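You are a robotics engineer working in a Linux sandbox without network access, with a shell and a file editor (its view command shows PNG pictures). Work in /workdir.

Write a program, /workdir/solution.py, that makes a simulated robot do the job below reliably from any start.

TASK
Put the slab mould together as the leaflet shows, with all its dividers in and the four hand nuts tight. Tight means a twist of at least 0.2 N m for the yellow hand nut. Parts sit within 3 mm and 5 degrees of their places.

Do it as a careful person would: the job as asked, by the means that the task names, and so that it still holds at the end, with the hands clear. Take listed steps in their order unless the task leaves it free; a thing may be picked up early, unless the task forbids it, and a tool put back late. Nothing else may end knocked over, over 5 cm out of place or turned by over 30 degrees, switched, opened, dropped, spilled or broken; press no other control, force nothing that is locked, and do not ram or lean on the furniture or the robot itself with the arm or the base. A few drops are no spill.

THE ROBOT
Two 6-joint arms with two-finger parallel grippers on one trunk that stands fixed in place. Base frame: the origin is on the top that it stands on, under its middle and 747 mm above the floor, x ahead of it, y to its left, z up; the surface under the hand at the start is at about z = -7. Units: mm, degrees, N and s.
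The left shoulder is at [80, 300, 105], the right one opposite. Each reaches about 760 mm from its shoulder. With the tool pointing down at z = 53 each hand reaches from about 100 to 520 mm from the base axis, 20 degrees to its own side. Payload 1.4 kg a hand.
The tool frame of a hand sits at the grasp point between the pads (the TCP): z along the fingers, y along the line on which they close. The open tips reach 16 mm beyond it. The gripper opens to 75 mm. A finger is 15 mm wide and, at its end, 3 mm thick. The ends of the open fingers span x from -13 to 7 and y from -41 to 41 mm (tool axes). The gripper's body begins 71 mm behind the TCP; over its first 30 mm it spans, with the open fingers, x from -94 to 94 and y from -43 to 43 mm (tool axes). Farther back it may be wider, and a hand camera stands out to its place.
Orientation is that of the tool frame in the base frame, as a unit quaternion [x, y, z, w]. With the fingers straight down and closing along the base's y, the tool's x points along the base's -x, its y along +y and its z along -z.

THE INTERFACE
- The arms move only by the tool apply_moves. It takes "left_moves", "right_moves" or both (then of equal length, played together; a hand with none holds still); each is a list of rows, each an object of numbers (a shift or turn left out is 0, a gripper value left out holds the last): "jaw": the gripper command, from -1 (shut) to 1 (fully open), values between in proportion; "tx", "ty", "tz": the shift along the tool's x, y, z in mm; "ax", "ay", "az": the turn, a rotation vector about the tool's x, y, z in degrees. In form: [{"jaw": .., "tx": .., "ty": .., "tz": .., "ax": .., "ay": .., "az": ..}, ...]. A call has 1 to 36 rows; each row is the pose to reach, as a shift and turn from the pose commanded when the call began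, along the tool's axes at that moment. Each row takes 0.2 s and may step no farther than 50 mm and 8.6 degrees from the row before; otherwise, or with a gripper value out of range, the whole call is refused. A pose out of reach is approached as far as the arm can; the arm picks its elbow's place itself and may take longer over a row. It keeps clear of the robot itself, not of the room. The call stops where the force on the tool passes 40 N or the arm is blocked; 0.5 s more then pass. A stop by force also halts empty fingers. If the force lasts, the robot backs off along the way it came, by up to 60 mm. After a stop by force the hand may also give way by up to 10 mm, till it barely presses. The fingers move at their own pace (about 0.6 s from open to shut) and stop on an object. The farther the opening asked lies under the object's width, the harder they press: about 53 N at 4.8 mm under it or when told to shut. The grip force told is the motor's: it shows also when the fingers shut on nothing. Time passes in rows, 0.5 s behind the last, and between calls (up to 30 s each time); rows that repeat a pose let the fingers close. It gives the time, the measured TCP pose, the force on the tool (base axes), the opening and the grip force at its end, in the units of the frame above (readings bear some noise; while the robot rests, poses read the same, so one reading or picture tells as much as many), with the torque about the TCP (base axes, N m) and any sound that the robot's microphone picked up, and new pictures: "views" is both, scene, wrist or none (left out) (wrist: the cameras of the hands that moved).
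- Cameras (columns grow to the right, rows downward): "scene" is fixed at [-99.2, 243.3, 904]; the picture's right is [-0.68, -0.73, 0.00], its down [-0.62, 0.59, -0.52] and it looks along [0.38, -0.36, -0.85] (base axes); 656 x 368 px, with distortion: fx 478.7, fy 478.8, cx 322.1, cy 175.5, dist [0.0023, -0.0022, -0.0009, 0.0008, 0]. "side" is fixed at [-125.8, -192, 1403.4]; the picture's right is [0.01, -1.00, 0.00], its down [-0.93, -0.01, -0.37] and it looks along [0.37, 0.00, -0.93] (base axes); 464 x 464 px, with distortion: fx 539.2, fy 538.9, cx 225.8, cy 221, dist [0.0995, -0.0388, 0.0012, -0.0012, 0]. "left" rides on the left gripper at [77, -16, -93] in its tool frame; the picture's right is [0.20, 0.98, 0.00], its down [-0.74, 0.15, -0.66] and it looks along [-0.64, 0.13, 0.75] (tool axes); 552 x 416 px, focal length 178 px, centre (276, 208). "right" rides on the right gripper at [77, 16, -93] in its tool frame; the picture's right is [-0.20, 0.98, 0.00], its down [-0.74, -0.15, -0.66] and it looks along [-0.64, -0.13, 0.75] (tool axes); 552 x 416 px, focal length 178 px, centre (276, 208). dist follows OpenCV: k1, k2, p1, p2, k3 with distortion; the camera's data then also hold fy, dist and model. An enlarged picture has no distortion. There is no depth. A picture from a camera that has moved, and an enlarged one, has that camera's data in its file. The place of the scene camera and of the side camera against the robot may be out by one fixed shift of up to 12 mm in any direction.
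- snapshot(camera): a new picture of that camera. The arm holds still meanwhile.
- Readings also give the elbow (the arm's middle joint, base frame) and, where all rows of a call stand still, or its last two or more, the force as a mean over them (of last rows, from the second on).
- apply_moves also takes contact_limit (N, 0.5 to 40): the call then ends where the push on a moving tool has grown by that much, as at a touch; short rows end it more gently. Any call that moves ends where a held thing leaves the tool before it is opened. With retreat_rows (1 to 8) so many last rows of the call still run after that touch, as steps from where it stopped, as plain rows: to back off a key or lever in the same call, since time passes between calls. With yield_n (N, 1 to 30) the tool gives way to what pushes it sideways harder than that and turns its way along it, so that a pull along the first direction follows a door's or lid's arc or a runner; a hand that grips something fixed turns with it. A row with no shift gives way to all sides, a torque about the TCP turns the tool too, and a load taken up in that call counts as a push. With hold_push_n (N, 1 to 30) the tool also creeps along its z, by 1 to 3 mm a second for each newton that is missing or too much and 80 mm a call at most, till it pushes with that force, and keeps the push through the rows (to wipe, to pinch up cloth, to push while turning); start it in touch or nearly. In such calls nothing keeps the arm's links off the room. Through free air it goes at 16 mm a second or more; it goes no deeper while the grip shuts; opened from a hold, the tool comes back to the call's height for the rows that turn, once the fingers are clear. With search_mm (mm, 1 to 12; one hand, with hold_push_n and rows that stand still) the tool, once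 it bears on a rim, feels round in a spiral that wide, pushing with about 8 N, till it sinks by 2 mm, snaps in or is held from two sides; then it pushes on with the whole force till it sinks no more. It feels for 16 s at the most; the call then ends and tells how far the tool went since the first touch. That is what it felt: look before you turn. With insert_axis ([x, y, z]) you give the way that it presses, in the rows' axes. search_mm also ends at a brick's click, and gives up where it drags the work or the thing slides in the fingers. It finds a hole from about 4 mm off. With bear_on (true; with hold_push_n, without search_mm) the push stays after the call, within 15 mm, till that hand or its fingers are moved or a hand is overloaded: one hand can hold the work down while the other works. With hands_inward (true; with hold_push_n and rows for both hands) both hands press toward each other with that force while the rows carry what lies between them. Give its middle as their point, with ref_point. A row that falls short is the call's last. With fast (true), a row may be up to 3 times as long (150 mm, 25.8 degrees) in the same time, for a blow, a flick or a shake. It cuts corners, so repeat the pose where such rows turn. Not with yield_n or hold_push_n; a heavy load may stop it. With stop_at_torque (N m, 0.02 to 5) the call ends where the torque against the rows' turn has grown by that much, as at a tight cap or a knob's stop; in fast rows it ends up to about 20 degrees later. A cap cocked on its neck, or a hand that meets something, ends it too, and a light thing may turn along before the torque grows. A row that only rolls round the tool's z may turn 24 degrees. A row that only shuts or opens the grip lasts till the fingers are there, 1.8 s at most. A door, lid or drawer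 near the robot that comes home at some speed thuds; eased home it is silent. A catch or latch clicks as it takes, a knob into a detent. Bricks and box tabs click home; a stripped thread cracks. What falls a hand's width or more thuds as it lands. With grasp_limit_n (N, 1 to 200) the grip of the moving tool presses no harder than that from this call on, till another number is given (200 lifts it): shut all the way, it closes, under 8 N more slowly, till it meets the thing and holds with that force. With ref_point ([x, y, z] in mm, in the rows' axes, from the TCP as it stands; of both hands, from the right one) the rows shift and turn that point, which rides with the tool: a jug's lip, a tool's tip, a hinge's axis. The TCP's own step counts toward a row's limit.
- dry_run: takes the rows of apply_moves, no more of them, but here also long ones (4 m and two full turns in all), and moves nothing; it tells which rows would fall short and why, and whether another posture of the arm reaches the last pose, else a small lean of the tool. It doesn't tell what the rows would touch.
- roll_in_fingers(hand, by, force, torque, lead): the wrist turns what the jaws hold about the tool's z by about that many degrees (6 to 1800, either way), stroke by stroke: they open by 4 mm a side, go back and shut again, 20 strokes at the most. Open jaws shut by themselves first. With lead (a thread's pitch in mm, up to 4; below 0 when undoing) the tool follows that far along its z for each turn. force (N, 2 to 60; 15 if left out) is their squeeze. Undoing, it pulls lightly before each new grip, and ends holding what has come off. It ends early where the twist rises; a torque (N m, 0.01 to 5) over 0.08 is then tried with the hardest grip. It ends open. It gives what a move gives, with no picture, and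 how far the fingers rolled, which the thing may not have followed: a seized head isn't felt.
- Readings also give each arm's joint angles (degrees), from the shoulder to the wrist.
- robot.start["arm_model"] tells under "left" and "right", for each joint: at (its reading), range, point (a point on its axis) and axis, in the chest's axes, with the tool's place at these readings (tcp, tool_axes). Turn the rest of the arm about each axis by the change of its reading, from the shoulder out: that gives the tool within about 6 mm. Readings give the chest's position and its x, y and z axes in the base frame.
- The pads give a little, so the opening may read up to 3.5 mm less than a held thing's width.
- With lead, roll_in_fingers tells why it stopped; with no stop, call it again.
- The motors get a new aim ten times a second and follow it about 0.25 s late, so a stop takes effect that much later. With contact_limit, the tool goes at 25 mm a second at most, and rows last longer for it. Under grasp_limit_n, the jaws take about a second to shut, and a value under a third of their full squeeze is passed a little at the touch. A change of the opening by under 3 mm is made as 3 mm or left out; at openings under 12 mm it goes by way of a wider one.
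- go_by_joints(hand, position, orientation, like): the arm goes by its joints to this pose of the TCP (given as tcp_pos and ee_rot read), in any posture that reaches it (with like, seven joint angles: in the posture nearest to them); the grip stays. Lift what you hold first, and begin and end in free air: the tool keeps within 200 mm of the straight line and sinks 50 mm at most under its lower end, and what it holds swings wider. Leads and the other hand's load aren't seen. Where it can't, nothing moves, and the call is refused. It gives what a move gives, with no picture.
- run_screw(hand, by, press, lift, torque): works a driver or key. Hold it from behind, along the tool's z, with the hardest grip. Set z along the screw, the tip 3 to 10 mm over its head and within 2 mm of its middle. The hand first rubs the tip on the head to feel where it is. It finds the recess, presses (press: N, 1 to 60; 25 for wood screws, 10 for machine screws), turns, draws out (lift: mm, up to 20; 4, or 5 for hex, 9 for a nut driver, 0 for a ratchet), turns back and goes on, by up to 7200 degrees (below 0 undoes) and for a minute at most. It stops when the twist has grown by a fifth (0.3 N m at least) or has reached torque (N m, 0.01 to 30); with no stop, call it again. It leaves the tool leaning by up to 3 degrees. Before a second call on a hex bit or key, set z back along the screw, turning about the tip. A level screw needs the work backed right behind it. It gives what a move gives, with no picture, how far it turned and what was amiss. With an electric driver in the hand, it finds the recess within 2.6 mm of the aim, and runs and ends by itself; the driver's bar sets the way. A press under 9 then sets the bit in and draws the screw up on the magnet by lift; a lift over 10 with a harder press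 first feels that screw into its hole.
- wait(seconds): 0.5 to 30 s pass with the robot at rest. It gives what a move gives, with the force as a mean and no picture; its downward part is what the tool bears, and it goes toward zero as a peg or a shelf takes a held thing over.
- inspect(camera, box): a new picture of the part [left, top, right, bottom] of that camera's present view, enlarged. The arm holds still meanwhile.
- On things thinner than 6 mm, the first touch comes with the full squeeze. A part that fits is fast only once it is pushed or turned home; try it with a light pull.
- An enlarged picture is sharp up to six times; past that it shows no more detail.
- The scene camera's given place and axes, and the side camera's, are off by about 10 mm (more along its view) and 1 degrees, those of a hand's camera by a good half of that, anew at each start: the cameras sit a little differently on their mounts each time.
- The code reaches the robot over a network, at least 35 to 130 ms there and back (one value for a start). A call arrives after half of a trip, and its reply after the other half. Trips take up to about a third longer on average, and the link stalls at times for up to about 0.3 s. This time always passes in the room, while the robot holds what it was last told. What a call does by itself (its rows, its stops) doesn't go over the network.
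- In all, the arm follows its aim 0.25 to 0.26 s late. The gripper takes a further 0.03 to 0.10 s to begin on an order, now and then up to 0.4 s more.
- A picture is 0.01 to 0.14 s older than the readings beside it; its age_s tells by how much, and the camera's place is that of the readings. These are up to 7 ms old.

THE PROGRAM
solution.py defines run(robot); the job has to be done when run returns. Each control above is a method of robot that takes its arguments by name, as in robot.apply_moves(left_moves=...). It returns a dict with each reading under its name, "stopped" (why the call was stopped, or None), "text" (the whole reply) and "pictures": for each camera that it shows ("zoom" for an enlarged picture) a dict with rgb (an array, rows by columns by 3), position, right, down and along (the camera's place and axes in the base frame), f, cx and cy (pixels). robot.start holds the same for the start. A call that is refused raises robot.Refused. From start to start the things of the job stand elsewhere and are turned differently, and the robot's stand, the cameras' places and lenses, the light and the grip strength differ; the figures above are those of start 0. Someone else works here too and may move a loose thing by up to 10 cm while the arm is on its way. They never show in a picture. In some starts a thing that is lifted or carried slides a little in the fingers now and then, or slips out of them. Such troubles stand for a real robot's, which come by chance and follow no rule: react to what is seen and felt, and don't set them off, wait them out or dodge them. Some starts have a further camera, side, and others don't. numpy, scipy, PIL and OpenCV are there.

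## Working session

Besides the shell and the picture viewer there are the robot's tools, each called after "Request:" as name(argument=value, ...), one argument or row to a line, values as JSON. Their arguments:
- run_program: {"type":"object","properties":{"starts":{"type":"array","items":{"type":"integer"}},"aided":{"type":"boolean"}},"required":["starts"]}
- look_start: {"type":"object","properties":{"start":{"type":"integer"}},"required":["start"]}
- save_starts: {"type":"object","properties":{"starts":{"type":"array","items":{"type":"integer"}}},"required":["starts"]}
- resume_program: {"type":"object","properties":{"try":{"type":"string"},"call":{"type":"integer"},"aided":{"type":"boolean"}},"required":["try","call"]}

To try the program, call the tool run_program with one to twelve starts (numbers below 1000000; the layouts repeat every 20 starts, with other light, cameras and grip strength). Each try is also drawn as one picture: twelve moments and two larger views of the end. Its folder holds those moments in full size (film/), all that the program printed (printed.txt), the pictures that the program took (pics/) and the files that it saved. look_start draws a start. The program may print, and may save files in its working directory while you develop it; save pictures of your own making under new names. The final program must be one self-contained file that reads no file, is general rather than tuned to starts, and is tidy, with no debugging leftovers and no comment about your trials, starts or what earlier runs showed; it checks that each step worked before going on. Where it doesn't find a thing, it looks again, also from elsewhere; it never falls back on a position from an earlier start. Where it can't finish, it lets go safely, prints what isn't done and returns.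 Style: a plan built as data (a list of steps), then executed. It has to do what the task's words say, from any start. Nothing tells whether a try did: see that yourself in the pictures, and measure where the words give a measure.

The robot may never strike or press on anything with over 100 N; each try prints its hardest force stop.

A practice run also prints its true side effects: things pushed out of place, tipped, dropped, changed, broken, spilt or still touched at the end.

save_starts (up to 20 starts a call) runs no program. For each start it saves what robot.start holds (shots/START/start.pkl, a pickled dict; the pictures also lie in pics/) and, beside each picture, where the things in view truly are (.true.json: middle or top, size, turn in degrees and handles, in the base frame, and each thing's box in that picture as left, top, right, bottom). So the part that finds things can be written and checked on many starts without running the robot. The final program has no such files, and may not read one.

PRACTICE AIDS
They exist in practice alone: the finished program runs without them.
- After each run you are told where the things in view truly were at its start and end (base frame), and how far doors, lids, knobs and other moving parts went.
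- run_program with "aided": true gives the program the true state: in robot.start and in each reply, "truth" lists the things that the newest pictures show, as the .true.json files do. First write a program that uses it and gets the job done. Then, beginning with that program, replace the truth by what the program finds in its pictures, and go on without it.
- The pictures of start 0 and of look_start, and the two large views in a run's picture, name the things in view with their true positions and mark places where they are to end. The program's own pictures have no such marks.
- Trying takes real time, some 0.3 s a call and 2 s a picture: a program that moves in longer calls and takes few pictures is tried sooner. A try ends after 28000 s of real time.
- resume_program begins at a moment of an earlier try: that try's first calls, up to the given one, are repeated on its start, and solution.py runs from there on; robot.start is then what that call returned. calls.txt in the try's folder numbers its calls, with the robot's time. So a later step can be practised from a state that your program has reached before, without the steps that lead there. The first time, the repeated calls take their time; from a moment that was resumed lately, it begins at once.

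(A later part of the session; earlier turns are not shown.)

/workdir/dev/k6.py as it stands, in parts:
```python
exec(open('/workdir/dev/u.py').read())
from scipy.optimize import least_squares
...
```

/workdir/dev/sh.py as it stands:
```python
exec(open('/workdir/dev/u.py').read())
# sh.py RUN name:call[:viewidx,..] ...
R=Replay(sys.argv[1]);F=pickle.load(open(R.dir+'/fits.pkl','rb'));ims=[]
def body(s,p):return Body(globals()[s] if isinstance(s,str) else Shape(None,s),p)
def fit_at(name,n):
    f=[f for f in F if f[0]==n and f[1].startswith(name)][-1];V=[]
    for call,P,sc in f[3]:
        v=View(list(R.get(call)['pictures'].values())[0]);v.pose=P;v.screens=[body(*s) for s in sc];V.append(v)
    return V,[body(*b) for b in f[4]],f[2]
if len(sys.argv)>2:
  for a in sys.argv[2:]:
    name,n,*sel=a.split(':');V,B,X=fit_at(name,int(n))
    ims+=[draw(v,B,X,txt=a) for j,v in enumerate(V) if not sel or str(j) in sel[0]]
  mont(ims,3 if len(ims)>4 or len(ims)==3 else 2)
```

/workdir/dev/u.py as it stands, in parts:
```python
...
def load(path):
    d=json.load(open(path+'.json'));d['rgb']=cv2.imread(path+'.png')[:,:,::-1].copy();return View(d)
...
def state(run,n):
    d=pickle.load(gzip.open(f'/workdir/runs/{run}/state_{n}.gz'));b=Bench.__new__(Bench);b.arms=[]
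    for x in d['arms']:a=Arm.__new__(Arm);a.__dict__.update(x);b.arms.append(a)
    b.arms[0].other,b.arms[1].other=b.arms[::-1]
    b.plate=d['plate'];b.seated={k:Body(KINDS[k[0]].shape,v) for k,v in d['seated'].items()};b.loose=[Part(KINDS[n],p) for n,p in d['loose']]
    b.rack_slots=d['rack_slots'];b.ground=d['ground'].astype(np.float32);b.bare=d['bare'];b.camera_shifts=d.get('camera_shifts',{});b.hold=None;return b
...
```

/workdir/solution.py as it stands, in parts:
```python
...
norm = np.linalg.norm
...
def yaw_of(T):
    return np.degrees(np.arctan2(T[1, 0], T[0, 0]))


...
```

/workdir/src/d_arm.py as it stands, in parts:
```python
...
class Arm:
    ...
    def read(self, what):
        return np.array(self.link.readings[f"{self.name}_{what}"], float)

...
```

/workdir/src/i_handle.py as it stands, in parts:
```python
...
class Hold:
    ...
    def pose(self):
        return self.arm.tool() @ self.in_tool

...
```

View /workdir/tmp/a.png

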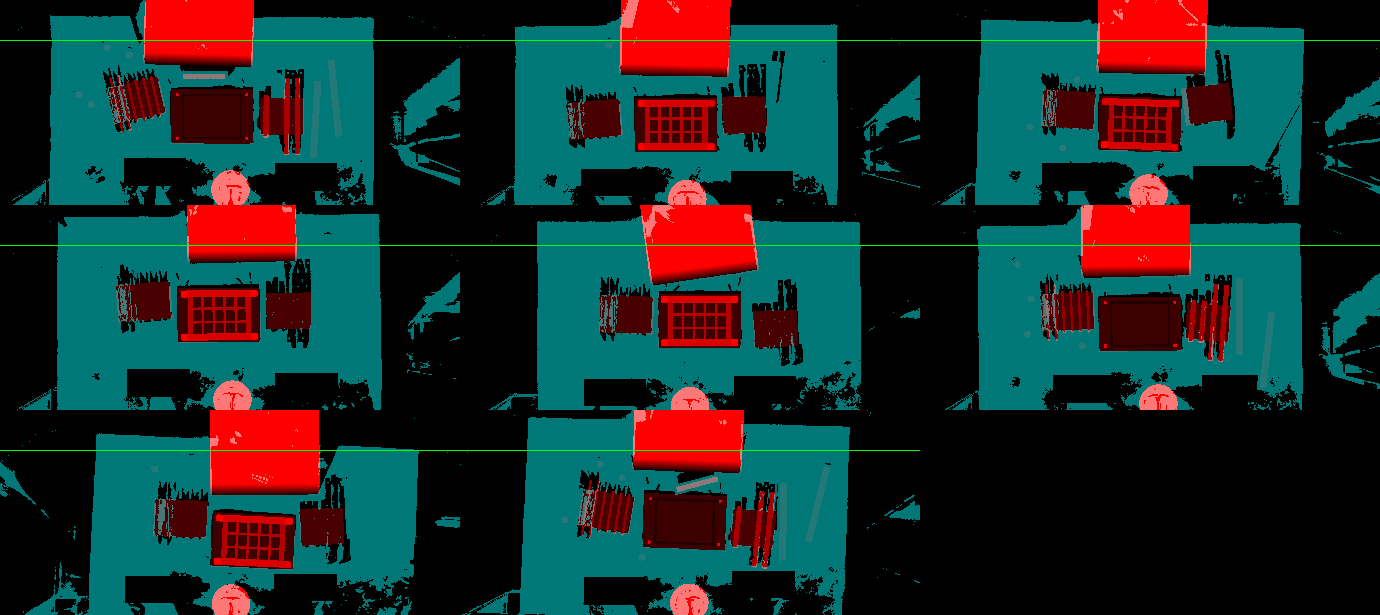

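```bash
cd /workdir && f(){ sed 's/sd \[[^]]*\]//' | tr -s ' ' | cut -c1-130; }; grep -B7 "NOT SEATED" runs/018_start49/notes.txt runs/018_start59/notes.txt -h | f; awk '$1>585 && $1<745' runs/018_start59/notes.txt | grep -E "hop|gripped|held|lined|at mouth|down|end " | f; for s in 41 43 47 49 50 51 53 59; do grep -E "^[0-9]+ left" runs/018_start$s/notes.txt | tr -d '[]' | awk '{m=0;for(i=3;i<=NF;i++){v=$i<0?-$i:$i;if(v>m)m=v};printf "%.1f ",m}'; echo " mouths: " $(grep -c "at mouth" runs/018_start$s/notes.txt); done
```

```text
669 end [ 0.34 -0.75 3.37 0.36 0. 0.44]
674 mould sup 0.76 n 1435 [-0.53 0.43 -0.05 -0.06 -0.23 0.06]
676 mould:scene sup 0.75 n 1003 [-0.02 -0.06 -0.05 0.02 0. -0.03]
678 mould:side sup 0.68 n 708 [-0.03 -0.22 -0.39 -0.04 0.03 0.02]
680 mould:right sup 0.95 n 428 [-1.09 -3.46 -1.38 -0.04 0.15 -0.29]
680 sight sup 0.93 n 240 [-0.56 -0.08 2.21 0.2 -0.16 -0.06]
680 left [-0.56 -0.17 2.44 -0.56 0.01 1.98]
680 ! NOT SEATED
--
1312 end [-0.11 -0.26 -0.49 -0.1 -0.31 1.85]
1317 mould sup 0.78 n 1201 [ 0.82 0.67 0.87 0.24 -0.09 0.2 ]
1319 mould:scene sup 0.92 n 145 [-2.14 -0.77 -1. -0.05 -0.06 -0.08]
1321 mould:side sup 0.84 n 1096 [-0.15 -0.02 0.04 0. -0. -0.01]
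1323 mould:left sup 0.91 n 759 [-1.7 -1.49 -1.77 -0.01 -0.07 -0.17]
1323 sight sup 0.83 n 284 [-0.79 0.79 3.94 -0.87 1.37 -0.28]
1323 left [-0.84 0.01 0.34 -0.75 1.57 7.53]
1323 ! NOT SEATED
593 hop long divider left [ 0. 0. 37.92 10.99 -0. 179.66] 0 [304.89 22.27 20. ]
601 gripped 3.2 [ 0.27 0. -0.11 -0. 0.25 -0. ]
611 held 0.64 [-1.22 -0.32 2.45 -0.76 0.28 -0.03]
621 held 0.63 [-1.32 -0.22 2.71 -0.67 0.47 -0.07]
621 lined up [-0.93 1.43 45.38 -0.92 3.08 45.41]
630 held 0.66 [-0.94 -0.14 2.5 -0.56 0.43 -0.09]
630 at mouth [-2.05 -1.62 -1.76 -2.03 -1.78 1.21] [-0.9 -0.2 1.3]
639 held 0.66 [-1. -0.18 2.45 -0.6 0.4 -0.08]
639 lined up [-0.15 1.03 44.73 -0.15 0.29 43.93]
648 held 0.68 [-0.94 -0.11 2.48 -0.52 0.45 -0.1 ]
648 at mouth [-4.08 -1.65 -4.53 -4.01 -1.17 1.32] [-1. -0.1 2.5]
658 held 0.64 [-1.28 -0.12 2.86 -0.65 0.77 -0.16]
658 lined up [-0.93 -0.28 45.03 -0.92 0.04 46.01]
667 held 0.67 [-1. -0.11 2.47 -0.58 0.5 -0.13]
667 at mouth [-3.29 -2.27 -2.38 -3.26 -1.88 1.32] [ 0.6 -0.3 2. ]
677 held 0.65 [-1.22 -0.14 2.61 -0.65 0.68 -0.16]
677 lined up [-0.15 0.3 43.95 -0.15 1.56 43.65]
686 held 0.65 [-0.92 -0.03 2.56 -0.53 0.47 -0.13]
686 at mouth [-1.79 -0.4 -1.86 -1.78 0.32 -0.62] [ 1. -1.3 3.4]
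696 held 0.66 [-0.99 -0.07 2.77 -0.61 0.57 -0.16]
696 lined up [-0.6 -0.39 44.71 -0.6 -0.49 45.16]
705 held 0.64 [-1.03 0.01 2.76 -0.59 0.55 -0.21]
705 at mouth [-2.72 -1.03 -2.67 -2.69 -0.79 0.73] [ 1.4 -1.8 3.9]
714 held 0.63 [-0.82 -0.02 2.83 -0.59 0.5 -0.17]
714 lined up [ 0.54 0.18 44.81 0.54 -0.81 45.31]
723 held 0.66 [-1.03 0.05 2.95 -0.57 0.6 -0.2 ]
723 at mouth [-1.99 -1.4 -1.97 -1.99 -1.15 -0.48] [ 1. -2.6 4.2]
732 held 0.64 [-0.92 -0.01 2.9 -0.59 0.49 -0.06]
732 lined up [-0. -0.24 44.69 0. -1.85 44.46]
741 held 0.66 [-0.84 0.06 2.52 -0.45 0.31 0.01]
741 at mouth [-2.18 -1.1 -2.3 -2.17 -0.4 -0.09] [ 1. -2.2 3.4]
1.4 1.2 0.9 0.3 1.0 1.5 0.9 0.6 0.8 1.4 3.9 1.2  mouths:  20
1.1 1.1 0.4 0.7 0.8 1.2 0.5 0.6 0.7 0.4 1.1 5.3  mouths:  24
1.6 1.9 1.2 0.4 1.4 0.7 0.7 0.8 0.5 0.4 1.6 1.4  mouths:  19
1.0 0.7 0.6 0.6 0.6 1.0 1.0 2.4 0.8 0.9 1.2 1.6  mouths:  22
1.3 0.5 0.6 0.6 0.6 1.4 0.8 0.5 0.8 0.3 1.0 1.0  mouths:  16
0.8 0.5 0.6 0.9 0.8 0.5 1.0 1.3 1.0 0.7 1.5 1.5  mouths:  17
1.3 1.5 1.1 0.9 0.5 1.4 0.9 0.5 0.7 0.8 4.8 2.9  mouths:  18
1.4 0.4 0.8 1.8 0.9 1.5 0.8 0.8 0.7 0.4 0.7 7.5  mouths:  25
```

```bash
cd /workdir && python3 dev/sh.py 018_start59 sight:1323; grep -h -B12 "NOT SEATED" runs/018_start{41,43,53}/notes.txt | grep -E " (down|end|left) " | tr -s ' '
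```

```text
1051 end [-0.06 -0.32 0.33 -0.06 -0.82 0.69]
1062 left [-0.02 -0.74 3.88 -0. -0.61 0.48]
1153 end [0.36 1.59 0.56 0.36 0.84 0.57]
1164 left [0.56 0.15 5.31 0.6 1.15 0.99]
835 end [ 0.16 -0.3 1.02 0.16 0.29 0.95]
846 left [-0.22 -0.42 1.18 -0.2 1.01 4.81]
931 end [ 0.84 -0.31 0.79 0.84 0.07 0.06]
942 left [ 0.01 1.19 -0.92 0.02 1.07 -2.88]
```

View /workdir/tmp/a.png

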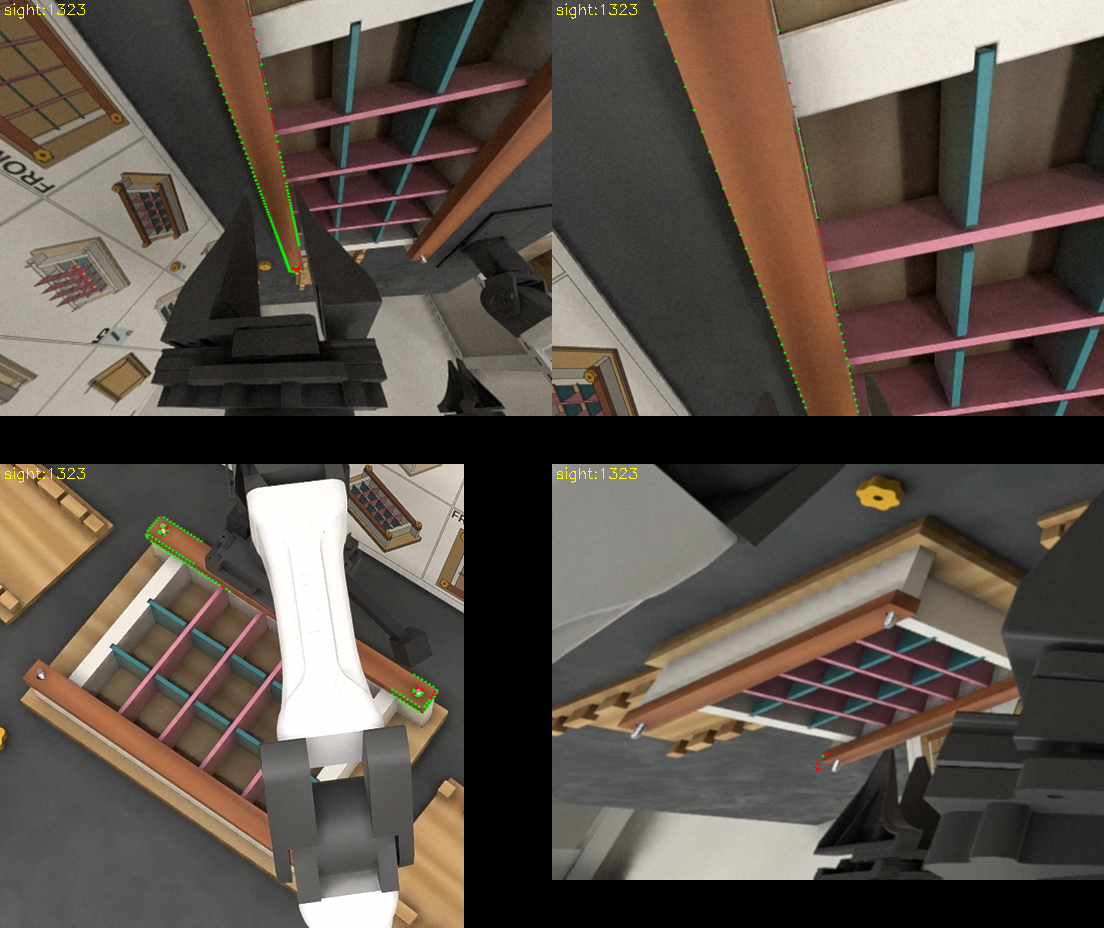

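```bash
cd /workdir && cat > tmp/q.py <<'E'
exec(open('/workdir/dev/u.py').read())
import re
for d in sorted(glob.glob('runs/01[678]_start*')):
    o=[];first=False
    for l in open(d+'/notes.txt'):
        w=l.split()
        if w[1]=='gripped':first=True
        if w[1]=='held' and first:
            v=np.array(re.findall(r'-?\d+\.\d*',l.split('[')[1]),float);o.append(f'{v[0]:.0f},{v[2]:.0f},{v[4]:.0f}'.replace('-0','0'));first=False
    print(d[5:],*o)
    s=int(d.split('start')[1]);fs=sorted(int(x.split('_')[-1][:-3]) for x in glob.glob(d+'/state_*.gz'))
    if not fs:continue
    b=state(d[5:],fs[0]);C=np.array([t['centre'][:2] for f in glob.glob(f'shots/{s%20}/pics/*.true.json') for t in json.load(open(f))['things']])
    D=np.array([p.pose[:2,3]-C[norm(C-p.pose[:2,3],axis=1).argmin()] for p in b.loose]);print('    moved',len(D),norm(D-np.median(D,0),axis=1).max().round())
E
python3 tmp/q.py
```

```text
016_start14 0,1,1 -1,2,0 0,1,0 -2,1,1
    moved 3 2.0
017_start41
017_start43
017_start47
017_start49
017_start50
017_start51
017_start53
017_start59
018_start41 1,0,0 1,1,0 1,-1,0 1,0,0 -1,1,0 0,1,0 0,1,0 0,1,0 0,-1,0 1,2,0 -3,-1,0 1,1,0 0,0,-2 0,0,-1
    moved 16 2.0
018_start43 0,1,0 0,1,0 0,1,0 -1,-1,0 0,1,0 1,2,-1 1,0,0 0,0,-1 2,0,-1 0,0,0 -2,1,0 -2,3,1 2,0,-1 -2,1,1 1,0,-2
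    moved 16 4.0
018_start47 1,-2,1 -2,0,0 1,0,0 0,-2,1 1,2,0 1,1,0 -1,-3,1 -1,0,0 0,-1,1 -1,-1,0 0,1,0 0,1,0 1,1,-1 -1,3,0 1,2,-1 -2,1,1
    moved 16 2.0
018_start49 -1,0,0 1,-1,0 1,0,0 0,1,0 0,1,0 0,1,0 1,1,0 0,2,0 2,1,-1 1,0,-1 2,0,0 0,-1,0 0,0,-1 0,0,-1 1,-1,-2 0,1,0
    moved 16 3.0
018_start50 -1,-1,0 1,0,0 0,0,0 0,0,0 -1,2,0 1,-1,1 0,1,1 -1,0,0 0,1,0 0,1,0 -2,1,0 2,0,0 0,1,-1 -1,0,-1 -1,-1,0 0,0,-1
    moved 16 3.0
018_start51 -1,-1,0 1,1,0 0,1,0 0,0,0 0,1,0 -1,3,0 0,0,0 1,1,0 1,1,0 1,1,0 -1,-1,0 2,0,0 1,0,-1 0,0,0 0,1,-1 -2,2,1
    moved 16 26.0
018_start53 0,1,0 2,1,0 1,-1,0 0,-1,1 1,1,0 0,1,0 -2,0,0 -1,1,0 -2,0,1 -1,1,0 2,0,0 -4,-2,0 -1,-2,1 0,1,0 -1,1,1
    moved 16 147.0
018_start59 0,1,0 0,1,0 1,0,0 0,0,-2 -1,2,0 -2,2,1 -2,3,0 0,0,0 -2,1,0 -1,1,0 -2,1,0 1,1,0 0,1,0 0,0,-1 0,0,0 1,0,0 2,1,0
    moved 16 3.0
```

```bash
cd /workdir && cat > tmp/q.py <<'E'
exec(open('/workdir/dev/u.py').read())
for s in(51,53):
    d=f'runs/018_start{s}';fs=sorted(int(x.split('_')[-1][:-3]) for x in glob.glob(d+'/state_*.gz'))
    b=state(d[5:],fs[0]);T=[t for f in glob.glob(f'shots/{s%20}/pics/*.true.json') for t in json.load(open(f))['things']];C=np.array([t['centre'][:2] for t in T])
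    D=np.array([p.pose[:2,3]-C[norm(C-p.pose[:2,3],axis=1).argmin()] for p in b.loose]);m=np.median(D,0)
    for p,x in zip(b.loose,D):
        if norm(x-m)>8:print(s,p.kind.name,p.pose[:3,3],p.pose[:2,3]-m,yaw_of(p.pose),{(tuple(t['centre']),t['yaw']) for t in T if t['name'].split()[-1]==p.kind.name.split()[-1]})
E
python3 tmp/q.py; grep TROUBLE runs/018_start5[13]/notes.txt | cut -c1-120
```

```text
51 long wall [ 309.64 -253.22    8.  ] [ 316.38 -233.47] -4.535532056674875 {((326.0, -133.0, 23.0), -4.0), ((317.0, -258.0, 23.0), -4.0), ((323.0, -175.0, 23.0), -4.0), ((320.0, -217.0, 23.0), -4.0)}
51 long wall [ 306.84 -294.8     8.  ] [ 313.58 -275.05] -4.555329531589533 {((326.0, -133.0, 23.0), -4.0), ((317.0, -258.0, 23.0), -4.0), ((323.0, -175.0, 23.0), -4.0), ((320.0, -217.0, 23.0), -4.0)}
51 short wall [ 312.67 -210.93    8.  ] [ 319.41 -191.18] -4.653298359122384 {((326.0, -133.0, 23.0), -4.0), ((317.0, -258.0, 23.0), -4.0), ((323.0, -175.0, 23.0), -4.0), ((320.0, -217.0, 23.0), -4.0)}
51 short wall [ 316.12 -168.91    8.  ] [ 322.86 -149.16] -4.624021859406548 {((326.0, -133.0, 23.0), -4.0), ((317.0, -258.0, 23.0), -4.0), ((323.0, -175.0, 23.0), -4.0), ((320.0, -217.0, 23.0), -4.0)}
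51 long divider [349.6  409.57   8.  ] [356.34 429.32] 2.778249412480391 {((355.0, 414.0, 19.0), 3.0), ((359.0, 350.0, 19.0), 3.0), ((353.0, 446.0, 19.0), 3.0), ((360.0, 318.0, 19.0), 3.0), ((357.0, 382.0, 19.0), 3.0), ((362.0, 286.0, 19.0), 3.0)}
51 long divider [350.87 377.95   8.  ] [357.61 397.7 ] 2.697074714010744 {((355.0, 414.0, 19.0), 3.0), ((359.0, 350.0, 19.0), 3.0), ((353.0, 446.0, 19.0), 3.0), ((360.0, 318.0, 19.0), 3.0), ((357.0, 382.0, 19.0), 3.0), ((362.0, 286.0, 19.0), 3.0)}
51 short divider [355.38 281.8    8.  ] [362.12 301.54] 2.692740996823867 {((355.0, 414.0, 19.0), 3.0), ((359.0, 350.0, 19.0), 3.0), ((353.0, 446.0, 19.0), 3.0), ((360.0, 318.0, 19.0), 3.0), ((357.0, 382.0, 19.0), 3.0), ((362.0, 286.0, 19.0), 3.0)}
51 short divider [352.61 346.11   8.  ] [359.35 365.86] 2.659554660809018 {((355.0, 414.0, 19.0), 3.0), ((359.0, 350.0, 19.0), 3.0), ((353.0, 446.0, 19.0), 3.0), ((360.0, 318.0, 19.0), 3.0), ((357.0, 382.0, 19.0), 3.0), ((362.0, 286.0, 19.0), 3.0)}
51 short divider [354.93 248.18   8.  ] [361.67 267.92] 2.659833943154707 {((355.0, 414.0, 19.0), 3.0), ((359.0, 350.0, 19.0), 3.0), ((353.0, 446.0, 19.0), 3.0), ((360.0, 318.0, 19.0), 3.0), ((357.0, 382.0, 19.0), 3.0), ((362.0, 286.0, 19.0), 3.0)}
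51 short divider [354.48 313.99   8.  ] [361.22 333.74] 2.9092918762683224 {((355.0, 414.0, 19.0), 3.0), ((359.0, 350.0, 19.0), 3.0), ((353.0, 446.0, 19.0), 3.0), ((360.0, 318.0, 19.0), 3.0), ((357.0, 382.0, 19.0), 3.0), ((362.0, 286.0, 19.0), 3.0)}
51 clamp bar [ 200.82 -469.06    0.  ] [ 207.56 -449.32] 173.27048298518145 {((212.0, -434.0, -3.0), 174.0), ((346.0, -322.0, -3.0), 1.0)}
51 clamp bar [ 334.93 -358.31    0.  ] [ 341.67 -338.56] 0.31502472608633725 {((212.0, -434.0, -3.0), 174.0), ((346.0, -322.0, -3.0), 1.0)}
51 hand nut [404.1  474.82   0.  ] [410.84 494.57] 28.044700046203268 {((408.0, 512.0, -2.0), -121.0), ((546.0, 569.0, -2.0), 131.0), ((224.0, 308.0, -2.0), 23.0), ((267.0, 527.0, -2.0), 170.0)}
51 hand nut [542.19 530.4    0.  ] [548.93 550.15] 40.717013119017416 {((408.0, 512.0, -2.0), -121.0), ((546.0, 569.0, -2.0), 131.0), ((224.0, 308.0, -2.0), 23.0), ((267.0, 527.0, -2.0), 170.0)}
51 hand nut [217.14 270.84   0.  ] [223.88 290.59] 52.04729025396957 {((408.0, 512.0, -2.0), -121.0), ((546.0, 569.0, -2.0), 131.0), ((224.0, 308.0, -2.0), 23.0), ((267.0, 527.0, -2.0), 170.0)}
51 hand nut [263.27 490.81   0.  ] [270.01 510.56] 19.58312541990406 {((408.0, 512.0, -2.0), -121.0), ((546.0, 569.0, -2.0), 131.0), ((224.0, 308.0, -2.0), 23.0), ((267.0, 527.0, -2.0), 170.0)}
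53 hand nut [574.61 155.32   0.  ] [574.57 158.12] 0.016339151174016107 {((153.0, 123.0, 2.0), 66.0), ((492.0, 317.0, 2.0), 6.0), ((545.0, 302.0, 2.0), -26.0)}
runs/018_start51/notes.txt:1761 ! TROUBLE 1927.7 stopped in row 3 (left hand): the held thing left the tool; the command
runs/018_start53/notes.txt:1076 ! TROUBLE 1079.4 out of reach
runs/018_start53/notes.txt:1159 ! TROUBLE 1193.0 out of reach
runs/018_start53/notes.txt:1242 ! TROUBLE 1306.8 out of reach
runs/018_start53/notes.txt:1325 ! TROUBLE 1418.8 out of reach
runs/018_start53/notes.txt:1408 ! TROUBLE 1530.5 out of reach
```

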